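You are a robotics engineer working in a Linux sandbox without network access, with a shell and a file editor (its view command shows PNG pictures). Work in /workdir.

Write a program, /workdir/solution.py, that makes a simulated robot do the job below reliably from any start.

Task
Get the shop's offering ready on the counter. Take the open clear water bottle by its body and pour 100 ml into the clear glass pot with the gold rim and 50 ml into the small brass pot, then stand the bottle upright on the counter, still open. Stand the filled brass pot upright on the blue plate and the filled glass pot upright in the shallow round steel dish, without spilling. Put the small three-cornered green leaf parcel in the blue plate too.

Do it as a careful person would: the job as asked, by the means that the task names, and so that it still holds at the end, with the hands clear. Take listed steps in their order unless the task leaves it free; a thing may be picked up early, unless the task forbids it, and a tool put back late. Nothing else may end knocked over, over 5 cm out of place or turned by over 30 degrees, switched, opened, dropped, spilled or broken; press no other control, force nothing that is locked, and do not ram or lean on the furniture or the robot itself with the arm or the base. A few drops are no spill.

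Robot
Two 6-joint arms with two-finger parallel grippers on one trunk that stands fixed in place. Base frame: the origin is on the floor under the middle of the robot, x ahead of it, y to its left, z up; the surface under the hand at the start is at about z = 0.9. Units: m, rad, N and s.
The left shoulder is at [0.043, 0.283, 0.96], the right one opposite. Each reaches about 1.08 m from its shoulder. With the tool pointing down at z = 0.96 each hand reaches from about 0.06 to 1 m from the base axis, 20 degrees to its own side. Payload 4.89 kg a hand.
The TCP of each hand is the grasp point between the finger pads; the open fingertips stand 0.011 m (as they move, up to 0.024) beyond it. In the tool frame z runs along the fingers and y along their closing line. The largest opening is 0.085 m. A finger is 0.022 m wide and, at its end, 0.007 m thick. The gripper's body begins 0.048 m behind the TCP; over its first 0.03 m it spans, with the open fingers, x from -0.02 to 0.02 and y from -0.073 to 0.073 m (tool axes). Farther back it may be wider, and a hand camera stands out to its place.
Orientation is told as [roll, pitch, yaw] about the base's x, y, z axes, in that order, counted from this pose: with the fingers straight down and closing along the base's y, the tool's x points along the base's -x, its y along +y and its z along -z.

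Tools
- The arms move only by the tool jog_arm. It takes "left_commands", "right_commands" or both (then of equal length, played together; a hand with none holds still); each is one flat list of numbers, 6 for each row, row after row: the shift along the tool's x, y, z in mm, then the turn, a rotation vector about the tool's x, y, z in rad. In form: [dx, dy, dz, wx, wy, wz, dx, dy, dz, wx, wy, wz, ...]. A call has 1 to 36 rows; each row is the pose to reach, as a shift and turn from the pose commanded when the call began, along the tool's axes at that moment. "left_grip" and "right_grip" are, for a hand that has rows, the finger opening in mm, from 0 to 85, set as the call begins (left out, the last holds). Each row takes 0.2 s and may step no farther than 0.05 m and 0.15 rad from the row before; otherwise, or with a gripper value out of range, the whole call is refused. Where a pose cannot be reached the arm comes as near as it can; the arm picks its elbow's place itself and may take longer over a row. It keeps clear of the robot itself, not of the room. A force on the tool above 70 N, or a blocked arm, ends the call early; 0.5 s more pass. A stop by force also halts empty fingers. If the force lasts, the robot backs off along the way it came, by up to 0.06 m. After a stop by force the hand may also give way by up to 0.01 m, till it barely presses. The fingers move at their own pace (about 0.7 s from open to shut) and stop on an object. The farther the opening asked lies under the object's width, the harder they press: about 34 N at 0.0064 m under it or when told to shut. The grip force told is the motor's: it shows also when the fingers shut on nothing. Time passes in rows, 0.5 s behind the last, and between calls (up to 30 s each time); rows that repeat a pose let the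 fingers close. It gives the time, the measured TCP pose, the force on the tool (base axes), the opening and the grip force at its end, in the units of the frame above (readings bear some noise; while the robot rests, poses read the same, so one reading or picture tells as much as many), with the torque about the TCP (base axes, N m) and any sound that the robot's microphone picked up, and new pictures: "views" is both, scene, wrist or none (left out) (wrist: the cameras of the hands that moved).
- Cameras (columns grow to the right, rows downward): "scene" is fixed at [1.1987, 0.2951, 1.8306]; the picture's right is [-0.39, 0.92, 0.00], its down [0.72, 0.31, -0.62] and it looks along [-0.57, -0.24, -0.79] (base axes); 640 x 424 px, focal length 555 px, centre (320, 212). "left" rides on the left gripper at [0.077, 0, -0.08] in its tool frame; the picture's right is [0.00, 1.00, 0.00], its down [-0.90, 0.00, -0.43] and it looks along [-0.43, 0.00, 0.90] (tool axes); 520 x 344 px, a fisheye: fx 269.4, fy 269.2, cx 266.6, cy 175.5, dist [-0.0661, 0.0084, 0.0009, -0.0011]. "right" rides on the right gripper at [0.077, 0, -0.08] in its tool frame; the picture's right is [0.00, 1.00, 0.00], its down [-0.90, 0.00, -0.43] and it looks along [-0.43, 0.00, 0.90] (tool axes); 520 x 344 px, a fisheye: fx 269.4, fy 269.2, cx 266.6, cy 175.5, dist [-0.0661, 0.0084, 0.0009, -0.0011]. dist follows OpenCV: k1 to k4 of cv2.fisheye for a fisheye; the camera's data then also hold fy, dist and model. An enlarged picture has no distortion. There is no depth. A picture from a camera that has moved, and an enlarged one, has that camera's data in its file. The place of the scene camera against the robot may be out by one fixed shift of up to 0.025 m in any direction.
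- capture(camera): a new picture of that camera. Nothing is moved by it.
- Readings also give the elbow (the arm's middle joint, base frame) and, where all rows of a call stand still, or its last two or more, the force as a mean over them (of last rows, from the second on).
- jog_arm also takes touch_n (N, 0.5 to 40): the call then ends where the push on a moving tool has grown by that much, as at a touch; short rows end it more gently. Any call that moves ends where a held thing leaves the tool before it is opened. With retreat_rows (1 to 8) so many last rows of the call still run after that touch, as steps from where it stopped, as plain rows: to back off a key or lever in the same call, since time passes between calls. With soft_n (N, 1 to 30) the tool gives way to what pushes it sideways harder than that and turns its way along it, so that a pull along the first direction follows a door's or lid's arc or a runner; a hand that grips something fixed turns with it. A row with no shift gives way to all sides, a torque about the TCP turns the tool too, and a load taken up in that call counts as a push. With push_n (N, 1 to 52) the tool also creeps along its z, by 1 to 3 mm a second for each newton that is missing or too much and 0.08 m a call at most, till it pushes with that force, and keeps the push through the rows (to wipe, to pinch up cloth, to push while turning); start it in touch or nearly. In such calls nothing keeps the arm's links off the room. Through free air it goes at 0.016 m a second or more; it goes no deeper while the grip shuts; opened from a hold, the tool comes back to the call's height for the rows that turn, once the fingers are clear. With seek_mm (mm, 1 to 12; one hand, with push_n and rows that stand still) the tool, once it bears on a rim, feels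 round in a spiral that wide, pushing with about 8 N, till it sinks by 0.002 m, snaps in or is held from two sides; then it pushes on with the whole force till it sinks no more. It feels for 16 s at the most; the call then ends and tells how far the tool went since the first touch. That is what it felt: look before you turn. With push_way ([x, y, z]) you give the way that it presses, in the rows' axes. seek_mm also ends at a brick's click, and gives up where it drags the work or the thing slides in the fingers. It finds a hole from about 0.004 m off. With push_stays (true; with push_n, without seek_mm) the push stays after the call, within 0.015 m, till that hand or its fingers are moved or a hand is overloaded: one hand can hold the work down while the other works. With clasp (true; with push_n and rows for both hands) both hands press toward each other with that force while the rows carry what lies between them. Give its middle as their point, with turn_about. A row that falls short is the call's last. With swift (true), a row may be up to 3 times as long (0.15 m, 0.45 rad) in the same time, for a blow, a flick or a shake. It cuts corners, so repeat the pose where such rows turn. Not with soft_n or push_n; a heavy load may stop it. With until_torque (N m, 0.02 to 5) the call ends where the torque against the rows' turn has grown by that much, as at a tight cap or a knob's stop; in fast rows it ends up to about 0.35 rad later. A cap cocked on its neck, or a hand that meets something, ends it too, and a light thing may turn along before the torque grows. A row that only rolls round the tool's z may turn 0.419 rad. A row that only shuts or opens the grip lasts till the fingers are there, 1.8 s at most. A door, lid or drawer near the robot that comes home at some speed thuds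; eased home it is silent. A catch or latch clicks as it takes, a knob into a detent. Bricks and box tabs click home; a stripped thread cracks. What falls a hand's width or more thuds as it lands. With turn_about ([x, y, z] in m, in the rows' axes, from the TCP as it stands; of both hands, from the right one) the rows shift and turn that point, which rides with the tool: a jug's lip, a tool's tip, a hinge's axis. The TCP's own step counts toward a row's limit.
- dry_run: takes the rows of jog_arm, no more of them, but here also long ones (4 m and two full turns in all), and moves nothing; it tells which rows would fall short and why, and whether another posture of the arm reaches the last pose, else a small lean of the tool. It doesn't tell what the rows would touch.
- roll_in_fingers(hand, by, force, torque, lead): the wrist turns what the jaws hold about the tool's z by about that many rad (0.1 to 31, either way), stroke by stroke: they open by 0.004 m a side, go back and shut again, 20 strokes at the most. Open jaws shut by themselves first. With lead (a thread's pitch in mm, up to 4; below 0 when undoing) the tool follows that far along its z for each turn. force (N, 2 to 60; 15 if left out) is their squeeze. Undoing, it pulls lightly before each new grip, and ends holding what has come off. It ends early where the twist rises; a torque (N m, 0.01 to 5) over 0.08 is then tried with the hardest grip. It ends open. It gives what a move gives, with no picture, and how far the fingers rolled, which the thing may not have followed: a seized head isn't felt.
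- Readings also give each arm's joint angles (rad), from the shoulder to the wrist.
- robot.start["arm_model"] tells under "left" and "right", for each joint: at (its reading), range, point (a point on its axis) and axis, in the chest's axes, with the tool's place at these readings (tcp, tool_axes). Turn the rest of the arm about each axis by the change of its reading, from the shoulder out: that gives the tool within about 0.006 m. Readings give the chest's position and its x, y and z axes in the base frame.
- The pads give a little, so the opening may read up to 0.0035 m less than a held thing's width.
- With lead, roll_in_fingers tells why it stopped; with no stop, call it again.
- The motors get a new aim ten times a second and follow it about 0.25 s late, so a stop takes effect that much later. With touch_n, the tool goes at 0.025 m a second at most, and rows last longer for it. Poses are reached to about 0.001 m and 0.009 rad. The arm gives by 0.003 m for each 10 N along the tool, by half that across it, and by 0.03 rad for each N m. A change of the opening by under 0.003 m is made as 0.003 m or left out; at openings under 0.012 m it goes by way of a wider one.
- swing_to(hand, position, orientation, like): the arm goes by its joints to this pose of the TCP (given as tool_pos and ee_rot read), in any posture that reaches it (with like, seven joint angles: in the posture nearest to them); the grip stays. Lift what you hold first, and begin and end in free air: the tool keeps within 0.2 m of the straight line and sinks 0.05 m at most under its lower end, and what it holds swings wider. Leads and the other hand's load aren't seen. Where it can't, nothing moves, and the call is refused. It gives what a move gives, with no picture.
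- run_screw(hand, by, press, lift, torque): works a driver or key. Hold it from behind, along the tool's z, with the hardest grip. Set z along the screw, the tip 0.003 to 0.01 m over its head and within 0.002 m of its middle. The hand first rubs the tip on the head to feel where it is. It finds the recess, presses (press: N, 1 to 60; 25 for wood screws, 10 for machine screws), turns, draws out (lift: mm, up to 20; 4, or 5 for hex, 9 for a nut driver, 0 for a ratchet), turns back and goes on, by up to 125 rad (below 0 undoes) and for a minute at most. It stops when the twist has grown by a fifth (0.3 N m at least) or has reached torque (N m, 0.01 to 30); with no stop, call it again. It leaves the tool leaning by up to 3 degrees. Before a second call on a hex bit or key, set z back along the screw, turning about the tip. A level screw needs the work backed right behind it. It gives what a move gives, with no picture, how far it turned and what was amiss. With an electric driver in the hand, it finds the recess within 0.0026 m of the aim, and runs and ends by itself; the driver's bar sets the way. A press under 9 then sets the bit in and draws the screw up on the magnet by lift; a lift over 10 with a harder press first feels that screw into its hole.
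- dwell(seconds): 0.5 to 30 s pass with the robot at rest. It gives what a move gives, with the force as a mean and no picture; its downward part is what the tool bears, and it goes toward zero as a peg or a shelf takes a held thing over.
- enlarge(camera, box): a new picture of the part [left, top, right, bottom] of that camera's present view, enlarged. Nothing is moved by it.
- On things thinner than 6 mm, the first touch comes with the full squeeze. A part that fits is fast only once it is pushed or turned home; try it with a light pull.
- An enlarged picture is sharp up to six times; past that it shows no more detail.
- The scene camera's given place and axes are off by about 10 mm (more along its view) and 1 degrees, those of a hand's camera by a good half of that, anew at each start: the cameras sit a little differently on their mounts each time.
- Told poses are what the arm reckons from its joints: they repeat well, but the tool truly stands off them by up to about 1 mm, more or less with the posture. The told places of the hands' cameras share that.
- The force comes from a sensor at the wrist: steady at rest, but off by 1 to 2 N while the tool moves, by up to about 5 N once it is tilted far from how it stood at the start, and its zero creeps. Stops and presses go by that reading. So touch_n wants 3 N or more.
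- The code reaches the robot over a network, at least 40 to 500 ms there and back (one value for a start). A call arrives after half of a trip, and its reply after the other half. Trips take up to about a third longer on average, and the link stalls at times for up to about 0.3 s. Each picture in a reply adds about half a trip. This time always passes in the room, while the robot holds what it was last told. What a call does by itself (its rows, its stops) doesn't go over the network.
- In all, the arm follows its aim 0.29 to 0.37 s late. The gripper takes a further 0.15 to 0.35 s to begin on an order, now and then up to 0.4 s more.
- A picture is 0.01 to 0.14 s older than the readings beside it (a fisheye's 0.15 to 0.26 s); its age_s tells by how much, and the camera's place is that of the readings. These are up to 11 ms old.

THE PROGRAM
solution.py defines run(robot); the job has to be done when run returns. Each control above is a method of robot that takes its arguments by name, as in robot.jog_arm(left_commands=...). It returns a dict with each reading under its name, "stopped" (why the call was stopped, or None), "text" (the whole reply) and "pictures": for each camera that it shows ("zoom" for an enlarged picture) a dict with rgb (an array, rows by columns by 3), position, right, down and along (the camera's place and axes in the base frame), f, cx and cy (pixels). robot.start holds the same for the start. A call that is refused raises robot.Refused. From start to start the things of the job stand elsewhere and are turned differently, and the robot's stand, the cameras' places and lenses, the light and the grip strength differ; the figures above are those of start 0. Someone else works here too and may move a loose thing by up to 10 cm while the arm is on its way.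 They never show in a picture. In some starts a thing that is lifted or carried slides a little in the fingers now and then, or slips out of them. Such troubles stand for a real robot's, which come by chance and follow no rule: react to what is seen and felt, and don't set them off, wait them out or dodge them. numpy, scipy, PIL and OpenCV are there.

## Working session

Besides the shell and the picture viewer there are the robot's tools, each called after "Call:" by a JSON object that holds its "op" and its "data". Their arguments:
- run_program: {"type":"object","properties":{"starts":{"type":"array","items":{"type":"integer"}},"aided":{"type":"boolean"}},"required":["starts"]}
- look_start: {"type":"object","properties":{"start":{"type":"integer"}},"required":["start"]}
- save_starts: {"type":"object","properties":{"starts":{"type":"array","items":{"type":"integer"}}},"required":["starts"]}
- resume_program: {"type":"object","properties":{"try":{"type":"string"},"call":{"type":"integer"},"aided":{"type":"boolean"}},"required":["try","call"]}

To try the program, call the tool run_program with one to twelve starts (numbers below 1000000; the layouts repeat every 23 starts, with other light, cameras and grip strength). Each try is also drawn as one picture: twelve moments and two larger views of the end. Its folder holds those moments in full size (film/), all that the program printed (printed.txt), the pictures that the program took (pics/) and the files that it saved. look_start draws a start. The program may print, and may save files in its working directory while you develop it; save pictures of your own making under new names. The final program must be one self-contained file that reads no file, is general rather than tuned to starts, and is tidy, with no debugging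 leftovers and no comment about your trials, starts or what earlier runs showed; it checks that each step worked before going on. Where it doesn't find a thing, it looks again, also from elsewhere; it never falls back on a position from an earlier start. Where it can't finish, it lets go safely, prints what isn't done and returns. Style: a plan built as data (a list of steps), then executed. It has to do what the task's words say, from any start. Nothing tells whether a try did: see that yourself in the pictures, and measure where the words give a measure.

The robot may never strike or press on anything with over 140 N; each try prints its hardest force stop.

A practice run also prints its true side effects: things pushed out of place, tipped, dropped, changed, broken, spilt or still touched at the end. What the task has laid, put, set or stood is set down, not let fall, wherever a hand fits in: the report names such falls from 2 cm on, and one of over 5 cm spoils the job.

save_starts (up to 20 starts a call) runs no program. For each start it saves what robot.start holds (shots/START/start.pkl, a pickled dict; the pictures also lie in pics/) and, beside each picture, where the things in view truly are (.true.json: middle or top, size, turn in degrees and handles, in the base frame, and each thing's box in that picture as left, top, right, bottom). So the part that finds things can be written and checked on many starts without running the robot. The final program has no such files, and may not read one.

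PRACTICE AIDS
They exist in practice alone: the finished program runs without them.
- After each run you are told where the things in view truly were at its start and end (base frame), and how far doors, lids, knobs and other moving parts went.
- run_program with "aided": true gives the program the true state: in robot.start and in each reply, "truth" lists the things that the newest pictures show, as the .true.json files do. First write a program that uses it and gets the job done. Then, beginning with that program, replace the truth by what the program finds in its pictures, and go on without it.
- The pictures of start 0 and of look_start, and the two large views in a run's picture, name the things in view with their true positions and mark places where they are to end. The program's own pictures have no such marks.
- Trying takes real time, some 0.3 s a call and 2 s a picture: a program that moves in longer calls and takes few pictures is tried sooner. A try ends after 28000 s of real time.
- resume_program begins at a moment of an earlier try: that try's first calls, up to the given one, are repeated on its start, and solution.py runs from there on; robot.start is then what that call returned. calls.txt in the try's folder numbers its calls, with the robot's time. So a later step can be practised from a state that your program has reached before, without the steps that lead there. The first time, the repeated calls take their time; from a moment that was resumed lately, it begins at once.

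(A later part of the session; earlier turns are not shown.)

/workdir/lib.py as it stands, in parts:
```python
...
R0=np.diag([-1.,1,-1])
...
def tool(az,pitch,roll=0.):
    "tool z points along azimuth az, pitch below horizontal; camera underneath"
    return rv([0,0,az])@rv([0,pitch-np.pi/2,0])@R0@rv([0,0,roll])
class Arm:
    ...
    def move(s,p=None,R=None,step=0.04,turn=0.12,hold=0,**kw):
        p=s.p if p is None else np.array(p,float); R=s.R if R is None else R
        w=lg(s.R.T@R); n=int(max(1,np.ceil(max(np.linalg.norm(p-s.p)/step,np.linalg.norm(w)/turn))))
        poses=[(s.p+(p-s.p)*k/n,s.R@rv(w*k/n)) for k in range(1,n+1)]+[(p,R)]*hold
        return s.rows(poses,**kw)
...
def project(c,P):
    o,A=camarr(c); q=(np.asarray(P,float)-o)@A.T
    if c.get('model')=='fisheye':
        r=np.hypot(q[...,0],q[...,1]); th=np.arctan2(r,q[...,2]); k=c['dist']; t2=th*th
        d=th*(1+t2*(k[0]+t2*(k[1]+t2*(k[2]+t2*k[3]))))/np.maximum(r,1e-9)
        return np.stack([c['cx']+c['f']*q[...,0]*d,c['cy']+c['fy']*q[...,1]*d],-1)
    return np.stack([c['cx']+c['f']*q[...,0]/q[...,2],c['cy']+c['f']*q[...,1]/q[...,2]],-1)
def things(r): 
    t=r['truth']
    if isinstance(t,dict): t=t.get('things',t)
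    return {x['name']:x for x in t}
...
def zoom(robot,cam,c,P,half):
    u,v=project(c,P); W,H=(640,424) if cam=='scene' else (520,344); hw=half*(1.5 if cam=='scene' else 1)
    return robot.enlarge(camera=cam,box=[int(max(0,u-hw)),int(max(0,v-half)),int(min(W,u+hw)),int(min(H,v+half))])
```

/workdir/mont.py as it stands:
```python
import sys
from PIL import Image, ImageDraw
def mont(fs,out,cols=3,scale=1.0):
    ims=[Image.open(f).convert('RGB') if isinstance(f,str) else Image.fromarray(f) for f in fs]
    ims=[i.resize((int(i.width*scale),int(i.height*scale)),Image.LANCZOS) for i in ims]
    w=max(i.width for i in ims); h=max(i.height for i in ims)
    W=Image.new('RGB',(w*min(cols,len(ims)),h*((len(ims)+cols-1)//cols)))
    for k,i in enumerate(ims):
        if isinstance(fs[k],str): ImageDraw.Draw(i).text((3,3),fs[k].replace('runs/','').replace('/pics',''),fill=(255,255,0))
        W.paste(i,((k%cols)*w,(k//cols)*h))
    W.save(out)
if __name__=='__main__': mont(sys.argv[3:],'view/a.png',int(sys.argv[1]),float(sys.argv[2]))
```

Call:
{"op": "run_program", "data": {"starts": [0], "aided": true}}

```text
start 0: the program ran to its end; ended at 224 s after 118 calls; force stops 0; side effects: none; picture: runs/005_start0/film.png
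truly, at the start (base frame, m): water bottle middle [0.647, 0.05, 1.041], turned -74.0 degrees; glass pot middle [0.683, -0.223, 0.934], turned 20.0 degrees; brass pot middle [0.74, 0.186, 0.93], turned 148.0 degrees; counter top top [0.823, 0.05, 0.9], turned -90.0 degrees; blue plate middle [0.714, 0.422, 0.913], turned -95.0 degrees; parts dish middle [0.668, -0.387, 0.911], turned -117.0 degrees; leaf parcel middle [0.533, 0.241, 0.91], turned 128.0 degrees
truly, at the end (base frame, m): water bottle middle [0.647, 0.05, 1.041], turned -74.0 degrees; glass pot middle [0.683, -0.223, 0.934], turned 20.0 degrees; brass pot middle [0.74, 0.186, 0.93], turned 148.0 degrees; counter top top [0.823, 0.05, 0.9], turned -90.0 degrees; blue plate middle [0.714, 0.422, 0.913], turned -95.0 degrees; parts dish middle [0.668, -0.387, 0.911], turned -117.0 degrees; leaf parcel middle [0.533, 0.241, 0.91], turned 128.0 degrees; bottle cap middle [0.77, -0.05, 0.908], turned -90.0 degrees; crumpled tissue middle [0.865, 0.027, 0.912], its own corners [[0.886, 0.098, 0.911], [0.931, 0.079, 0.914], [0.839, -0.039, 0.9], [0.819, -0.044, 0.91]], 20% lying open; medium silver reel middle [0.93, 0.101, 0.943], turned -129.0 degrees; large silver reel bail middle [0.948, -0.04, 0.996], turned to -0.0 degrees (shut 0.0, open 118.0); medium silver reel spool middle [0.966, 0.104, 0.97], turned -129.0 degrees; medium silver reel drag knob middle [0.973, 0.119, 0.99], turned -129.0 degrees; medium silver reel rotor middle [0.961, 0.091, 0.953], turned to -0.0 degrees (shut 0.0, open 360.0); torn tissue scrap middle [0.932, 0.22, 0.906], its own corners [[0.904, 0.208, 0.902], [0.939, 0.195, 0.9], [0.948, 0.226, 0.902], [0.929, 0.248, 0.9]], 64% lying open; medium silver reel bail middle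 [0.988, 0.092, 0.979], turned to -0.0 degrees (shut 0.0, open 118.0)
truly, parts that move: large silver reel bail turns from 0 (shut) to 118 (open) degrees: -0 at the start, -0 to -0 on the way, -0 at the end; medium silver reel rotor turns from 0 (shut) to 360 (open) degrees: -0 at the start, -0 to -0 on the way, -0 at the end; medium silver reel bail turns from 0 (shut) to 118 (open) degrees: -0 at the start, -0 to -0 on the way, -0 at the end
from above 8.1 [-0.37, 0.34, -1.21]
from above 14.3 [-0.29, 0.17, -0.84]
from above 20.5 [-0.22, 0.05, -0.77]
from above 26.6 [-0.44, 0.2, -0.59]
from above 32.9 [-0.29, 0.63, -0.73]
from above 39.1 [-0.11, 0.75, -0.5]
from above 45.2 [-0.13, 0.3, -0.65]
from above 51.4 [-0.16, 0.75, -0.73]
from below 57.7 [-0.01, 0.6, -1.13]
from below 63.9 [0.09, 0.41, -0.67]
from below 70.3 [-0.37, 0.53, -1.07]
from below 76.5 [-0.25, 1.08, -1.04]
from below 82.7 [-0.06, 0.45, -0.82]
from below 88.9 [-0.1, 0.5, -1.19]
from tilt 95.6 [0.05, 0.8, -1.05]
from tilt 102.2 [-0.18, 0.65, -0.83]
from tilt 108.7 [0.17, 0.53, -1.16]
from tilt 115.3 [-0.34, 0.74, -1.01]
from tilt 121.9 [-0.42, 0.65, -0.51]
from tilt 128.5 [-0.1, 0.68, -0.91]
creep up 133.5 [-0.04, 0.64, -0.88]
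creep up 138.4 [-0.28, 0.67, -1.25]
creep up 143.4 [-0.3, 0.65, -1.23]
creep up 148.4 [-0.36, 0.62, -1.25]
creep up 153.4 [-0.35, 0.67, -1.22]
creep up 158.3 [-0.28, 0.59, -1.26]
short 160.8 [-0.03, 0.69, -0.78]
short 162.1 [-0.02, 0.73, -0.75]
short 163.5 [-0.02, 0.76, -0.73]
short 164.8 [-0.03, 0.77, -0.72]
short 166.1 [-0.03, 0.74, -0.72]
short 167.4 [-0.04, 0.74, -0.69]
short 168.7 [-0.05, 0.75, -0.69]
short 170.0 [-0.07, 0.74, -0.67]
short 171.4 [-0.05, 0.72, -0.63]
short 172.8 [-0.04, 0.71, -0.65]
short 174.1 [-0.09, 0.73, -0.68]
short 175.3 [-0.06, 0.74, -0.68]
still row 176.5 [-0.06, 0.73, -0.68] [0.0, 0.7, -0.8]
still row 177.7 [-0.09, 0.76, -0.69] [-0.1, 0.8, -0.7]
still row 178.9 [-0.1, 0.75, -0.66] [-0.2, 0.8, -0.6]
still row 180.0 [-0.11, 0.78, -0.65] [-0.1, 0.8, -0.9]
still row 181.3 [-0.05, 0.79, -0.64] [-0.2, 0.7, -0.7]
still row 182.5 [-0.05, 0.75, -0.67] [0.0, 0.5, -0.6]
other moves 183.7 None [0.0, 0.7, -0.7]
  after 187.5 [-0.02, 0.72, -0.72]
other moves 188.7 None [-0.1, 0.6, -0.8]
  after 192.5 [0.0, 0.71, -0.78]
other moves 193.7 None [0.0, 0.7, -0.7]
  after 197.4 [-0.01, 0.7, -0.76]
other moves 198.7 None [0.0, 0.8, -0.8]
  after 202.5 [0.02, 0.68, -0.72]
other moves 203.7 None [0.0, 0.8, -0.7]
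  after 207.5 [0.01, 0.76, -0.74]
other moves 208.7 None [0.1, 0.9, -0.7]
  after 212.5 [0.02, 0.79, -0.71]
```

```bash
cd /workdir; d=$(ls -d runs/*|tail -1); cat $d/printed.txt | cut -c1-120; python3 mont.py 4 0.8 $(ls $d/pics/*zoom.png) $(ls $d/pics/*left.png | tail -2)
```

```text
from above 8.1 [-0.37, 0.34, -1.21]
from above 14.3 [-0.29, 0.17, -0.84]
from above 20.5 [-0.22, 0.05, -0.77]
from above 26.6 [-0.44, 0.2, -0.59]
from above 32.9 [-0.29, 0.63, -0.73]
from above 39.1 [-0.11, 0.75, -0.5]
from above 45.2 [-0.13, 0.3, -0.65]
from above 51.4 [-0.16, 0.75, -0.73]
from below 57.7 [-0.01, 0.6, -1.13]
from below 63.9 [0.09, 0.41, -0.67]
from below 70.3 [-0.37, 0.53, -1.07]
from below 76.5 [-0.25, 1.08, -1.04]
from below 82.7 [-0.06, 0.45, -0.82]
from below 88.9 [-0.1, 0.5, -1.19]
from tilt 95.6 [0.05, 0.8, -1.05]
from tilt 102.2 [-0.18, 0.65, -0.83]
from tilt 108.7 [0.17, 0.53, -1.16]
from tilt 115.3 [-0.34, 0.74, -1.01]
from tilt 121.9 [-0.42, 0.65, -0.51]
from tilt 128.5 [-0.1, 0.68, -0.91]
creep up 133.5 [-0.04, 0.64, -0.88]
creep up 138.4 [-0.28, 0.67, -1.25]
creep up 143.4 [-0.3, 0.65, -1.23]
creep up 148.4 [-0.36, 0.62, -1.25]
creep up 153.4 [-0.35, 0.67, -1.22]
creep up 158.3 [-0.28, 0.59, -1.26]
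short 160.8 [-0.03, 0.69, -0.78]
short 162.1 [-0.02, 0.73, -0.75]
short 163.5 [-0.02, 0.76, -0.73]
short 164.8 [-0.03, 0.77, -0.72]
short 166.1 [-0.03, 0.74, -0.72]
short 167.4 [-0.04, 0.74, -0.69]
short 168.7 [-0.05, 0.75, -0.69]
short 170.0 [-0.07, 0.74, -0.67]
short 171.4 [-0.05, 0.72, -0.63]
short 172.8 [-0.04, 0.71, -0.65]
short 174.1 [-0.09, 0.73, -0.68]
short 175.3 [-0.06, 0.74, -0.68]
still row 176.5 [-0.06, 0.73, -0.68] [0.0, 0.7, -0.8]
still row 177.7 [-0.09, 0.76, -0.69] [-0.1, 0.8, -0.7]
still row 178.9 [-0.1, 0.75, -0.66] [-0.2, 0.8, -0.6]
still row 180.0 [-0.11, 0.78, -0.65] [-0.1, 0.8, -0.9]
still row 181.3 [-0.05, 0.79, -0.64] [-0.2, 0.7, -0.7]
still row 182.5 [-0.05, 0.75, -0.67] [0.0, 0.5, -0.6]
other moves 183.7 None [0.0, 0.7, -0.7]
  after 187.5 [-0.02, 0.72, -0.72]
other moves 188.7 None [-0.1, 0.6, -0.8]
  after 192.5 [0.0, 0.71, -0.78]
other moves 193.7 None [0.0, 0.7, -0.7]
  after 197.4 [-0.01, 0.7, -0.76]
other moves 198.7 None [0.0, 0.8, -0.8]
  after 202.5 [0.02, 0.68, -0.72]
other moves 203.7 None [0.0, 0.8, -0.7]
  after 207.5 [0.01, 0.76, -0.74]
other moves 208.7 None [0.1, 0.9, -0.7]
  after 212.5 [0.02, 0.79, -0.71]
```

View /workdir/view/a.png

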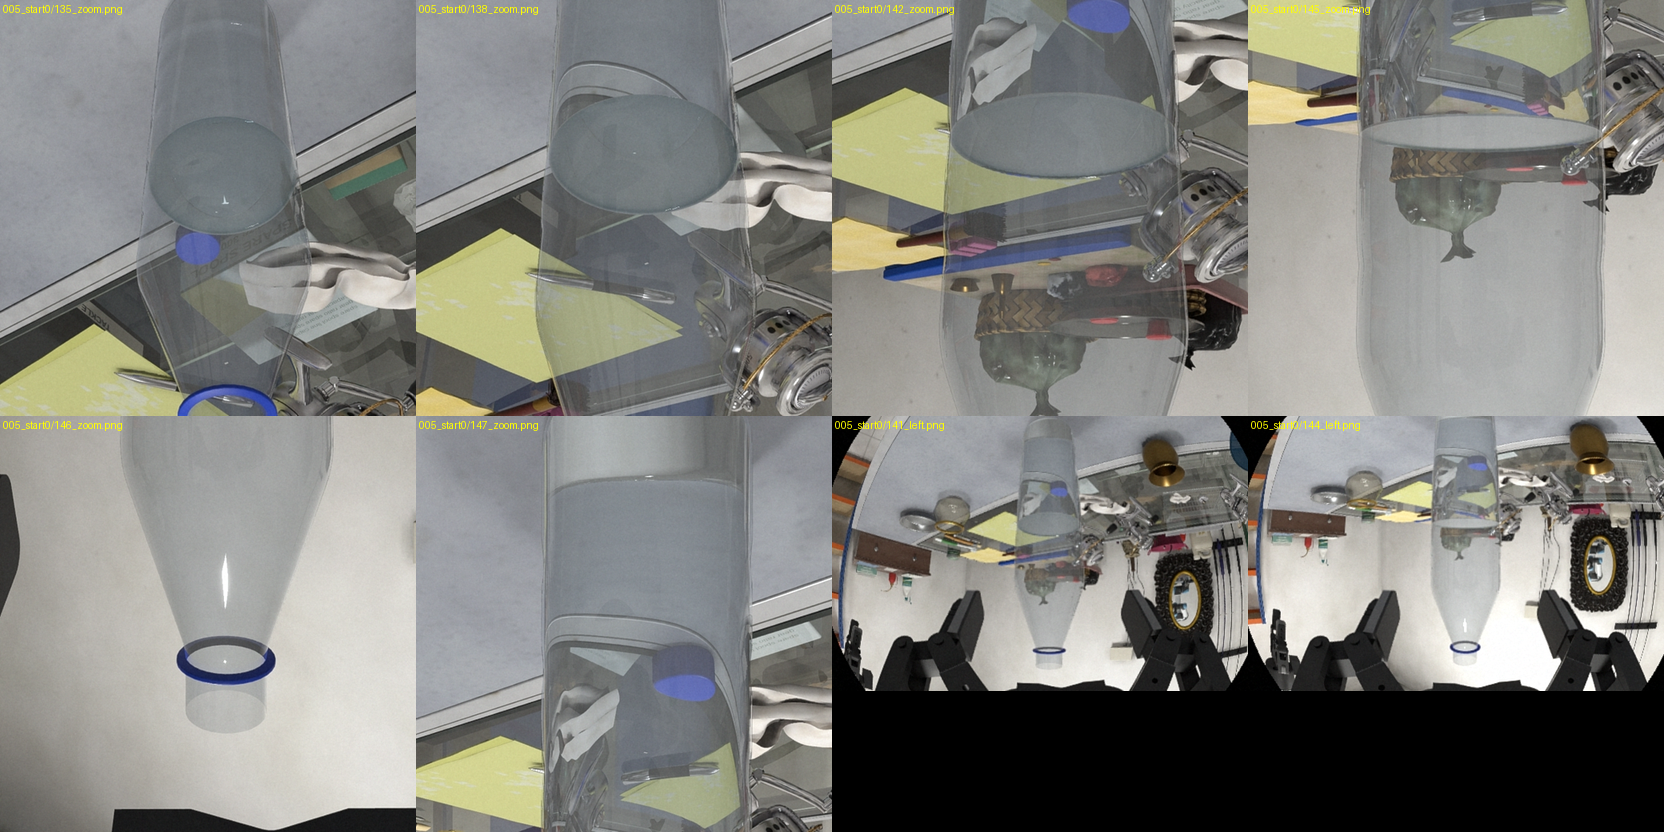

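```bash
cd /workdir; cat > dev.py <<'EOF'
import json,glob,numpy as np,cv2
from PIL import Image
from lib import project,camarr
def load(f):
    f=f.replace('.png',''); c=json.load(open(f+'.json')); c['rgb']=np.array(Image.open(f+'.png').convert('RGB'))
    for k in('position','right','down','along','dist'):
        if k in c: c[k]=np.array(c[k])
    return c
def side(c,xy,z0,z1,hw,s=5000):
    d=np.array([xy[0],xy[1]])-c['position'][:2]; d/=np.linalg.norm(d); t=np.array([d[1],-d[0],0])
    a=np.arange(-hw,hw,1/s); z=np.arange(z1,z0,-1/s)
    P=np.array([xy[0],xy[1],0.9])+a[None,:,None]*t+z[:,None,None]*np.array([0,0,1.])
    uv=project(c,P).astype(np.float32)-0.5; im=cv2.remap(c['rgb'],uv[...,0],uv[...,1],cv2.INTER_CUBIC)
    for k in range(int(np.ceil(z0*100)),int(z1*100)+1):
        y=int((z1-k/100)*s); cv2.line(im,(0,y),(25,y),(255,0,0),1); cv2.putText(im,str(k*10),(26,y+4),0,0.4,(255,0,0))
        for j in range(-int(hw*100),int(hw*100)+1): cv2.circle(im,(int((j/100+hw)*s),y),1,(255,0,0),-1)
    return im
EOF
python3 -c "
from dev import *; from mont import mont
d='runs/005_start0/pics/'; b=(0.647,0.05)
ims=[side(load(d+'146_zoom'),b,0.17,0.3,0.05,6000),side(load(d+'145_zoom'),b,0.1,0.23,0.05,6000),side(load(d+'147_zoom'),b,-0.02,0.11,0.05,6000)]
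mont(ims,'view/a.png',3)
"
```

```text
(no output)
```

View /workdir/view/a.png

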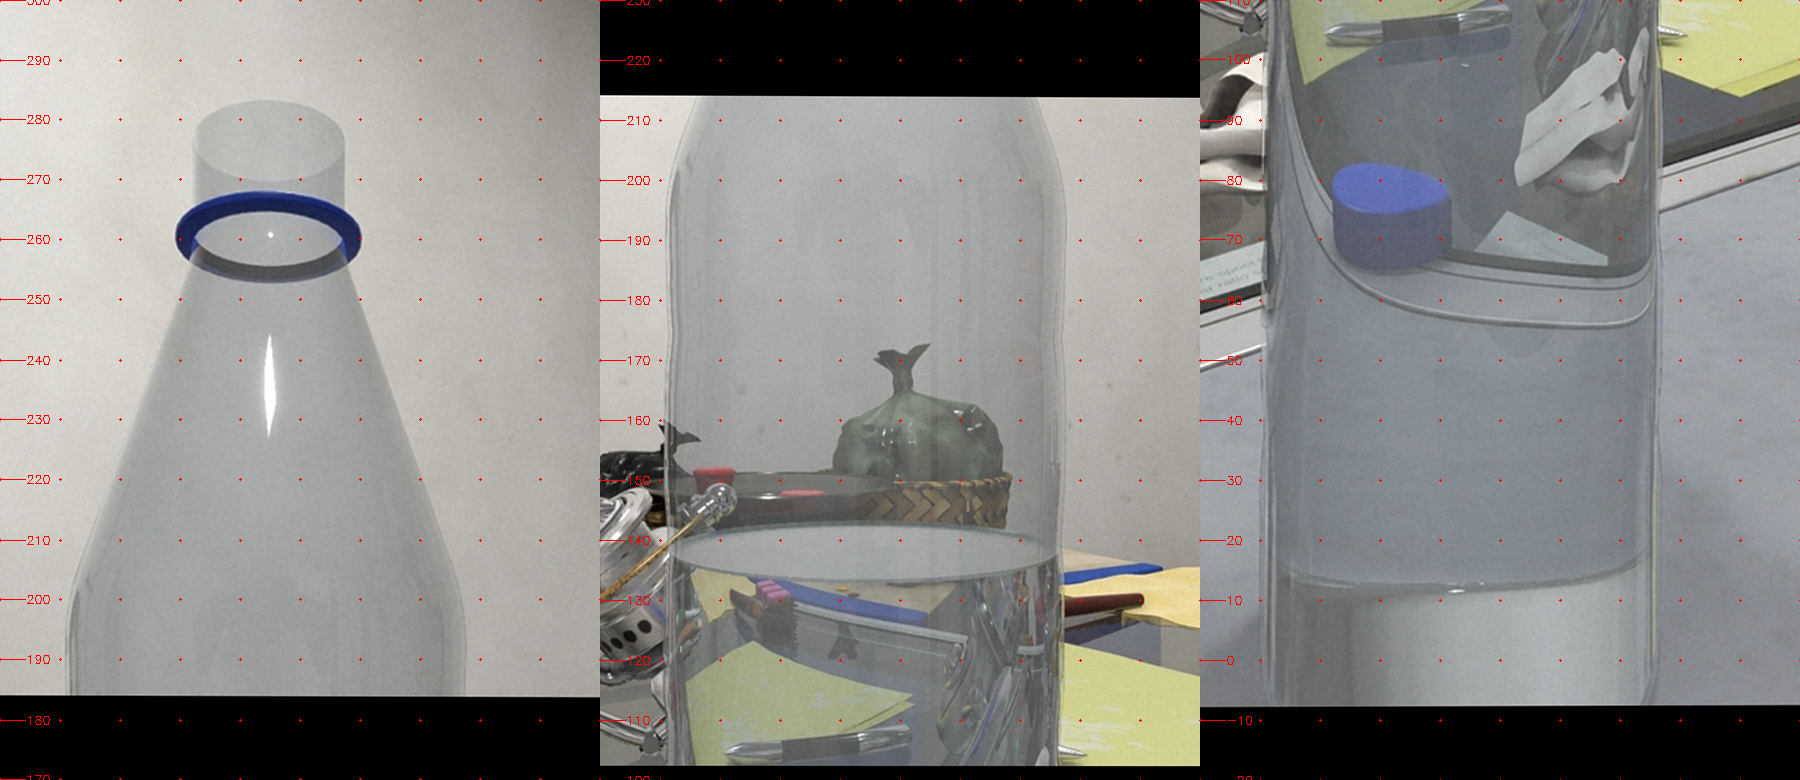

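```bash
cd /workdir; cat > exp4.py <<'EOF'
FZ={'water bottle':1.167,'glass pot':0.966,'brass pot':0.95,'blue plate':0.927,'parts dish':0.923,'leaf parcel':0.91}
RAD={'water bottle':0.02,'glass pot':0.043,'brass pot':0.04,'blue plate':0.11,'parts dish':0.062,'leaf parcel':0.055}
def run(robot):
    T=things(robot.start); log=[]
    L,A=Arm(robot,'left'),Arm(robot,'right')
    def z(cam,c,n,tag):
        P=np.array(T[n]['centre'][:2]+[FZ[n]]); d=np.linalg.norm(P-c['position'])
        u,v=project(c,P); W,H=(640,424) if cam=='scene' else (520,344)
        if not(10<u<W-10 and 10<v<H-10): return
        half=max(36 if cam=='scene' else 44,c['f']*(RAD[n]+0.03)/d)
        r=zoom(robot,cam,c,P,half); T.update(things(r))
        log.append(dict(cam=cam,name=n,tag=tag,pic=r['pictures']['zoom'],truth=dict(T),r={k:v for k,v in r.items() if k not in('pictures','truth')}))
    def full(cam,tag):
        r=robot.capture(camera=cam); T.update(things(r)); log.append(dict(cam=cam,name=None,tag=tag,pic=r['pictures'][cam],truth=dict(T),r={k:v for k,v in r.items() if k not in('pictures','truth')})); return r['pictures'][cam]
    for n in FZ: z('scene',robot.start['pictures']['scene'],n,'s')
    for h,s in((L,1),(A,-1)):
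        h.move([h.p[0],h.p[1],1.32]); h.move([0.53,0.24*s,1.34],R0,hold=2)
    c=full('left','a')
    for n in('blue plate','brass pot','leaf parcel','water bottle'): z('left',c,n,'a')
    c=full('right','a')
    for n in('parts dish','glass pot','water bottle'): z('right',c,n,'a')
    for h,s in((L,1),(A,-1)):
        h.move([0.6,0.42*s,1.27],tool(-s*1.5,1.4),hold=2)
    c=full('left','b')
    for n in('glass pot','brass pot','leaf parcel','water bottle'): z('left',c,n,'b')
    c=full('right','b')
    for n in('brass pot','glass pot','water bottle'): z('right',c,n,'b')
    full('scene','b')
    pickle.dump(log,open('log.pkl','wb'))
EOF
cat lib.py exp4.py > solution.py
```

```text
(no output)
```

Call:
{"op": "run_program", "data": {"starts": [0,1,2,3,8,14,15,16,19,22], "aided": true}}

```text
start 0: the program ran to its end; ended at 26 s after 29 calls; force stops 0; side effects: none; picture: runs/006_start0/film.png
truly, at the start (base frame, m): water bottle middle [0.647, 0.05, 1.041], turned -74.0 degrees; glass pot middle [0.683, -0.223, 0.934], turned 20.0 degrees; brass pot middle [0.74, 0.186, 0.93], turned 148.0 degrees; counter top top [0.823, 0.05, 0.9], turned -90.0 degrees; blue plate middle [0.714, 0.422, 0.913], turned -95.0 degrees; parts dish middle [0.668, -0.387, 0.911], turned -117.0 degrees; leaf parcel middle [0.533, 0.241, 0.91], turned 128.0 degrees
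truly, at the end (base frame, m): water bottle middle [0.647, 0.05, 1.041], turned -74.0 degrees; glass pot middle [0.683, -0.223, 0.934], turned 20.0 degrees; brass pot middle [0.74, 0.186, 0.93], turned 148.0 degrees; counter top top [0.823, 0.05, 0.9], turned -90.0 degrees; blue plate middle [0.714, 0.422, 0.913], turned -95.0 degrees; parts dish middle [0.668, -0.387, 0.911], turned -117.0 degrees; leaf parcel middle [0.533, 0.241, 0.91], turned 128.0 degrees; precision screwdriver middle [0.867, -0.415, 0.905], turned 0.0 degrees; small silver reel spool middle [0.922, 0.38, 0.962], turned -103.0 degrees

start 1: the program ran to its end; ended at 19 s after 30 calls; force stops 0; side effects: none; picture: runs/006_start1/film.png
truly, at the start (base frame, m): water bottle middle [0.494, -0.121, 1.041], turned 88.0 degrees; glass pot middle [0.491, -0.231, 0.934], turned -35.0 degrees; brass pot middle [0.599, 0.112, 0.93], turned 82.0 degrees; counter top top [0.773, 0.001, 0.9], turned -90.0 degrees; blue plate middle [0.62, 0.364, 0.913], turned -163.0 degrees; parts dish middle [0.607, -0.424, 0.911], turned 74.0 degrees; leaf parcel middle [0.706, 0.123, 0.91], turned 8.0 degrees
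truly, at the end (base frame, m): water bottle middle [0.494, -0.121, 1.041], turned 88.0 degrees; glass pot middle [0.491, -0.231, 0.934], turned -35.0 degrees; brass pot middle [0.599, 0.112, 0.93], turned 82.0 degrees; counter top top [0.773, 0.001, 0.9], turned -90.0 degrees; blue plate middle [0.62, 0.364, 0.913], turned -163.0 degrees; parts dish middle [0.607, -0.424, 0.911], turned 74.0 degrees; leaf parcel middle [0.706, 0.123, 0.91], turned 8.0 degrees; bronze reel drag knob middle [0.828, 0.628, 1.002], turned -93.0 degrees; bronze reel bail middle [0.851, 0.598, 1.0], turned to -0.0 degrees (shut 0.0, open 118.0); bronze reel spool middle [0.832, 0.61, 0.98], turned -93.0 degrees; small silver reel spool middle [0.872, 0.331, 0.962], turned -103.0 degrees; precision screwdriver middle [0.817, -0.465, 0.905], turned 0.0 degrees; bronze reel rotor middle [0.836, 0.594, 0.96], turned to -0.0 degrees (shut 0.0, open 360.0); small silver reel bail middle [0.891, 0.343, 0.959], turned to -0.0 degrees (shut 0.0, open 118.0); bronze reel middle [0.798, 0.582, 0.949], turned -93.0 degrees; small silver reel rotor middle [0.873, 0.318, 0.946], turned to -0.0 degrees (shut 0.0, open 360.0)
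truly, parts that move: bronze reel bail turns from 0 (shut) to 118 (open) degrees: -0 at the start, -0 to -0 on the way, -0 at the end; bronze reel rotor turns from 0 (shut) to 360 (open) degrees: -0 at the start, -0 to -0 on the way, -0 at the end; small silver reel bail turns from 0 (shut) to 118 (open) degrees: -0 at the start, -0 to -0 on the way, -0 at the end; small silver reel rotor turns from 0 (shut) to 360 (open) degrees: -0 at the start, -0 to -0 on the way, -0 at the end

start 2: the program ran to its end; ended at 25 s after 29 calls; force stops 0; side effects: none; picture: runs/006_start2/film.png
truly, at the start (base frame, m): water bottle middle [0.543, -0.002, 1.041], turned 173.0 degrees; glass pot middle [0.533, -0.242, 0.934], turned -41.0 degrees; brass pot middle [0.753, 0.095, 0.93], turned 36.0 degrees; counter top top [0.773, 0.0, 0.9], turned -90.0 degrees; blue plate middle [0.559, 0.374, 0.913], turned 3.0 degrees; parts dish middle [0.623, -0.421, 0.911], turned 71.0 degrees; leaf parcel middle [0.459, 0.134, 0.91], turned -122.0 degrees
truly, at the end (base frame, m): water bottle middle [0.543, -0.002, 1.041], turned 173.0 degrees; glass pot middle [0.533, -0.242, 0.934], turned -41.0 degrees; brass pot middle [0.753, 0.095, 0.93], turned 36.0 degrees; counter top top [0.773, 0.0, 0.9], turned -90.0 degrees; blue plate middle [0.559, 0.374, 0.913], turned 3.0 degrees; parts dish middle [0.623, -0.421, 0.911], turned 71.0 degrees; leaf parcel middle [0.459, 0.134, 0.91], turned -122.0 degrees; bronze reel drag knob middle [0.828, 0.627, 1.002], turned -93.0 degrees; bronze reel bail middle [0.851, 0.598, 1.0], turned to -0.0 degrees (shut 0.0, open 118.0); bronze reel spool middle [0.832, 0.609, 0.98], turned -93.0 degrees; precision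 screwdriver middle [0.817, -0.465, 0.905], turned 0.0 degrees; small silver reel spool middle [0.872, 0.33, 0.962], turned -103.0 degrees; bronze reel rotor middle [0.836, 0.594, 0.96], turned to -0.0 degrees (shut 0.0, open 360.0); small silver reel bail middle [0.892, 0.342, 0.959], turned to -0.0 degrees (shut 0.0, open 118.0); bronze reel middle [0.798, 0.582, 0.949], turned -93.0 degrees; grease brush middle [0.823, -0.499, 0.905], turned -2.0 degrees
truly, parts that move: bronze reel bail turns from 0 (shut) to 118 (open) degrees: -0 at the start, -0 to -0 on the way, -0 at the end; bronze reel rotor turns from 0 (shut) to 360 (open) degrees: -0 at the start, -0 to -0 on the way, -0 at the end; small silver reel bail turns from 0 (shut) to 118 (open) degrees: -0 at the start, -0 to -0 on the way, -0 at the end; small silver reel rotor turns from 0 (shut) to 360 (open) degrees: -0 at the start, -0 to -0 on the way, -0 at the end

start 3: the program ran to its end; ended at 19 s after 30 calls; force stops 0; side effects: none; picture: runs/006_start3/film.png
truly, at the start (base frame, m): water bottle middle [0.552, -0.114, 1.041], turned -130.0 degrees; glass pot middle [0.632, -0.298, 0.934], turned -61.0 degrees; brass pot middle [0.495, 0.079, 0.93], turned -51.0 degrees; counter top top [0.823, 0.05, 0.9], turned -90.0 degrees; blue plate middle [0.573, 0.516, 0.913], turned 94.0 degrees; parts dish middle [0.632, -0.461, 0.911], turned 49.0 degrees; leaf parcel middle [0.751, 0.199, 0.91], turned -77.0 degrees
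truly, at the end (base frame, m): water bottle middle [0.552, -0.114, 1.041], turned -130.0 degrees; glass pot middle [0.632, -0.298, 0.934], turned -61.0 degrees; brass pot middle [0.495, 0.079, 0.93], turned -51.0 degrees; counter top top [0.823, 0.05, 0.9], turned -90.0 degrees; blue plate middle [0.573, 0.516, 0.913], turned 94.0 degrees; parts dish middle [0.632, -0.461, 0.911], turned 49.0 degrees; leaf parcel middle [0.751, 0.199, 0.91], turned -77.0 degrees; precision screwdriver middle [0.867, -0.415, 0.905], turned 0.0 degrees; small silver reel spool middle [0.922, 0.38, 0.962], turned -103.0 degrees

start 8: the program ran to its end; ended at 30 s after 30 calls; force stops 0; side effects: none; picture: runs/006_start8/film.png
truly, at the start (base frame, m): water bottle middle [0.51, -0.036, 1.041], turned 40.0 degrees; glass pot middle [0.48, -0.206, 0.934], turned -166.0 degrees; brass pot middle [0.671, 0.139, 0.93], turned 135.0 degrees; counter top top [0.773, 0.05, 0.9], turned -90.0 degrees; blue plate middle [0.544, 0.408, 0.913], turned 137.0 degrees; parts dish middle [0.611, -0.238, 0.911], turned 1.0 degrees; leaf parcel middle [0.468, 0.112, 0.91], turned -76.0 degrees; bottle cap middle [0.72, -0.05, 0.908], turned -90.0 degrees
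truly, at the end (base frame, m): water bottle middle [0.51, -0.036, 1.041], turned 40.0 degrees; glass pot middle [0.48, -0.206, 0.934], turned -166.0 degrees; brass pot middle [0.671, 0.139, 0.93], turned 135.0 degrees; counter top top [0.773, 0.05, 0.9], turned -90.0 degrees; blue plate middle [0.544, 0.408, 0.913], turned 137.0 degrees; parts dish middle [0.611, -0.238, 0.911], turned 1.0 degrees; leaf parcel middle [0.468, 0.112, 0.91], turned -76.0 degrees; small silver reel spool middle [0.872, 0.38, 0.962], turned -103.0 degrees; precision screwdriver middle [0.817, -0.415, 0.905], turned 0.0 degrees; small silver reel rotor middle [0.873, 0.368, 0.946], turned to -0.0 degrees (shut 0.0, open 360.0); small silver reel bail middle [0.892, 0.392, 0.959], turned to -0.0 degrees (shut 0.0, open 118.0); grease brush middle [0.823, -0.449, 0.905], turned -2.0 degrees; bronze reel bail middle [0.851, 0.648, 1.0], turned to -0.0 degrees (shut 0.0, open 118.0); old toothbrush middle [0.83, -0.505, 0.908], turned 2.0 degrees; bronze reel drag knob middle [0.828, 0.677, 1.002], turned -93.0 degrees; small silver reel middle [0.844, 0.364, 0.938], turned -103.0 degrees
truly, parts that move: small silver reel rotor turns from 0 (shut) to 360 (open) degrees: -0 at the start, -0 to -0 on the way, -0 at the end; small silver reel bail turns from 0 (shut) to 118 (open) degrees: -0 at the start, -0 to -0 on the way, -0 at the end; bronze reel bail turns from 0 (shut) to 118 (open) degrees: -0 at the start, -0 to -0 on the way, -0 at the end; bronze reel rotor turns from 0 (shut) to 360 (open) degrees: -0 at the start, -0 to -0 on the way, -0 at the end

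start 14: the program ran to its end; ended at 18 s after 30 calls; force stops 0; side effects: none; picture: runs/006_start14/film.png
truly, at the start (base frame, m): water bottle middle [0.621, -0.094, 1.041], turned 78.0 degrees; glass pot middle [0.75, -0.307, 0.934], turned 8.0 degrees; brass pot middle [0.68, 0.075, 0.93], turned -27.0 degrees; counter top top [0.823, 0.05, 0.9], turned -90.0 degrees; blue plate middle [0.632, 0.391, 0.913], turned 25.0 degrees; parts dish middle [0.645, -0.503, 0.911], turned 175.0 degrees; leaf parcel middle [0.532, 0.147, 0.91], turned -9.0 degrees; bottle cap middle [0.77, -0.05, 0.908], turned -90.0 degrees
truly, at the end (base frame, m): water bottle middle [0.621, -0.094, 1.041], turned 78.0 degrees; glass pot middle [0.75, -0.307, 0.934], turned 8.0 degrees; brass pot middle [0.68, 0.075, 0.93], turned -27.0 degrees; counter top top [0.823, 0.05, 0.9], turned -90.0 degrees; blue plate middle [0.632, 0.391, 0.913], turned 25.0 degrees; parts dish middle [0.645, -0.503, 0.911], turned 175.0 degrees; leaf parcel middle [0.532, 0.147, 0.91], turned -9.0 degrees; precision screwdriver middle [0.867, -0.415, 0.905], turned 0.0 degrees; small silver reel spool middle [0.922, 0.38, 0.962], turned -103.0 degrees

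start 15: the program ran to its end; ended at 19 s after 30 calls; force stops 0; side effects: none; picture: runs/006_start15/film.png
truly, at the start (base frame, m): water bottle middle [0.543, -0.081, 1.041], turned -126.0 degrees; glass pot middle [0.566, -0.234, 0.934], turned -127.0 degrees; brass pot middle [0.538, 0.045, 0.93], turned 117.0 degrees; counter top top [0.773, 0.001, 0.9], turned -90.0 degrees; blue plate middle [0.552, 0.528, 0.913], turned 46.0 degrees; parts dish middle [0.478, -0.506, 0.911], turned -2.0 degrees; leaf parcel middle [0.576, 0.258, 0.91], turned 144.0 degrees
truly, at the end (base frame, m): water bottle middle [0.543, -0.081, 1.041], turned -126.0 degrees; glass pot middle [0.566, -0.234, 0.934], turned -127.0 degrees; brass pot middle [0.538, 0.045, 0.93], turned 117.0 degrees; counter top top [0.773, 0.001, 0.9], turned -90.0 degrees; blue plate middle [0.552, 0.528, 0.913], turned 46.0 degrees; parts dish middle [0.478, -0.506, 0.911], turned -2.0 degrees; leaf parcel middle [0.576, 0.258, 0.91], turned 144.0 degrees; bronze reel drag knob middle [0.828, 0.628, 1.002], turned -93.0 degrees; bronze reel bail middle [0.851, 0.598, 1.0], turned to -0.0 degrees (shut 0.0, open 118.0); bronze reel spool middle [0.832, 0.61, 0.98], turned -93.0 degrees; precision screwdriver middle [0.817, -0.465, 0.905], turned 0.0 degrees; small silver reel spool middle [0.872, 0.331, 0.962], turned -103.0 degrees; bronze reel rotor middle [0.836, 0.594, 0.96], turned to -0.0 degrees (shut 0.0, open 360.0); small silver reel bail middle [0.891, 0.343, 0.959], turned to -0.0 degrees (shut 0.0, open 118.0); grease brush middle [0.824, -0.498, 0.905], turned -2.0 degrees; bronze reel middle [0.798, 0.582, 0.949], turned -93.0 degrees
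truly, parts that move: bronze reel bail turns from 0 (shut) to 118 (open) degrees: -0 at the start, -0 to -0 on the way, -0 at the end; bronze reel rotor turns from 0 (shut) to 360 (open) degrees: -0 at the start, -0 to -0 on the way, -0 at the end; small silver reel bail turns from 0 (shut) to 118 (open) degrees: -0 at the start, -0 to -0 on the way, -0 at the end; small silver reel rotor turns from 0 (shut) to 360 (open) degrees: -0 at the start, -0 to -0 on the way, -0 at the end

start 16: the program ran to its end; ended at 16 s after 30 calls; force stops 0; side effects: none; picture: runs/006_start16/film.png
truly, at the start (base frame, m): water bottle middle [0.507, 0.034, 1.041], turned 157.0 degrees; glass pot middle [0.574, -0.212, 0.934], turned 167.0 degrees; brass pot middle [0.708, 0.154, 0.93], turned -168.0 degrees; counter top top [0.773, 0.101, 0.9], turned -90.0 degrees; blue plate middle [0.575, 0.592, 0.913], turned -92.0 degrees; parts dish middle [0.526, -0.438, 0.911], turned 60.0 degrees; leaf parcel middle [0.582, 0.179, 0.91], turned -152.0 degrees
truly, at the end (base frame, m): water bottle middle [0.507, 0.034, 1.041], turned 157.0 degrees; glass pot middle [0.574, -0.212, 0.934], turned 167.0 degrees; brass pot middle [0.708, 0.154, 0.93], turned -168.0 degrees; counter top top [0.773, 0.101, 0.9], turned -90.0 degrees; blue plate middle [0.575, 0.592, 0.913], turned -92.0 degrees; parts dish middle [0.526, -0.438, 0.911], turned 60.0 degrees; leaf parcel middle [0.582, 0.179, 0.91], turned -152.0 degrees; small silver reel spool middle [0.872, 0.431, 0.962], turned -103.0 degrees; precision screwdriver middle [0.817, -0.365, 0.905], turned 0.0 degrees; small silver reel rotor middle [0.873, 0.418, 0.946], turned to -0.0 degrees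 (shut 0.0, open 360.0); old toothbrush middle [0.83, -0.455, 0.908], turned 2.0 degrees; small silver reel bail middle [0.891, 0.443, 0.959], turned to -0.0 degrees (shut 0.0, open 118.0); grease brush middle [0.824, -0.398, 0.905], turned -2.0 degrees; small silver reel middle [0.844, 0.414, 0.938], turned -103.0 degrees
truly, parts that move: small silver reel rotor turns from 0 (shut) to 360 (open) degrees: -0 at the start, -0 to -0 on the way, -0 at the end; small silver reel bail turns from 0 (shut) to 118 (open) degrees: -0 at the start, -0 to -0 on the way, -0 at the end; small silver reel anti-reverse switch turns from -22 (shut) to 22 (open) degrees: -22 at the start, -22 to -22 on the way, -22 at the end

start 19: the program ran to its end; ended at 30 s after 30 calls; force stops 0; side effects: none; picture: runs/006_start19/film.png
truly, at the start (base frame, m): water bottle middle [0.693, 0.137, 1.041], turned 56.0 degrees; glass pot middle [0.732, -0.128, 0.934], turned -64.0 degrees; brass pot middle [0.778, 0.245, 0.93], turned 35.0 degrees; counter top top [0.823, 0.1, 0.9], turned -90.0 degrees; blue plate middle [0.609, 0.552, 0.913], turned 18.0 degrees; parts dish middle [0.527, -0.186, 0.911], turned -105.0 degrees; leaf parcel middle [0.551, 0.057, 0.91], turned -112.0 degrees
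truly, at the end (base frame, m): water bottle middle [0.693, 0.137, 1.041], turned 56.0 degrees; glass pot middle [0.732, -0.128, 0.934], turned -64.0 degrees; brass pot middle [0.778, 0.245, 0.93], turned 35.0 degrees; counter top top [0.823, 0.1, 0.9], turned -90.0 degrees; blue plate middle [0.609, 0.552, 0.913], turned 18.0 degrees; parts dish middle [0.527, -0.186, 0.911], turned -105.0 degrees; leaf parcel middle [0.551, 0.057, 0.91], turned -112.0 degrees; small silver reel spool middle [0.922, 0.43, 0.962], turned -103.0 degrees; precision screwdriver middle [0.867, -0.365, 0.905], turned 0.0 degrees

start 22: the program ran to its end; ended at 19 s after 29 calls; force stops 0; side effects: none; picture: runs/006_start22/film.png
truly, at the start (base frame, m): water bottle middle [0.655, -0.033, 1.041], turned 92.0 degrees; glass pot middle [0.74, -0.212, 0.934], turned 137.0 degrees; brass pot middle [0.688, 0.115, 0.93], turned 74.0 degrees; counter top top [0.823, 0.1, 0.9], turned -90.0 degrees; blue plate middle [0.582, 0.431, 0.913], turned 14.0 degrees; parts dish middle [0.664, -0.401, 0.911], turned 28.0 degrees; leaf parcel middle [0.554, 0.184, 0.91], turned -89.0 degrees
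truly, at the end (base frame, m): water bottle middle [0.655, -0.033, 1.041], turned 92.0 degrees; glass pot middle [0.74, -0.212, 0.934], turned 137.0 degrees; brass pot middle [0.688, 0.115, 0.93], turned 74.0 degrees; counter top top [0.823, 0.1, 0.9], turned -90.0 degrees; blue plate middle [0.582, 0.431, 0.913], turned 14.0 degrees; parts dish middle [0.664, -0.401, 0.911], turned 28.0 degrees; leaf parcel middle [0.554, 0.184, 0.91], turned -89.0 degrees; precision screwdriver middle [0.867, -0.365, 0.905], turned 0.0 degrees; small silver reel spool middle [0.922, 0.43, 0.962], turned -103.0 degrees
```

```bash
cd /workdir
ls runs/006_start0; python3 -c "
import pickle; from mont import mont
l=pickle.load(open('runs/006_start1/log.pkl','rb'))
mont([e['pic']['rgb'] for e in l],'view/a.png',6,0.5)
"
```

```text
calls.txt
film
film.png
log.pkl
pics
printed.txt
solution.py
```

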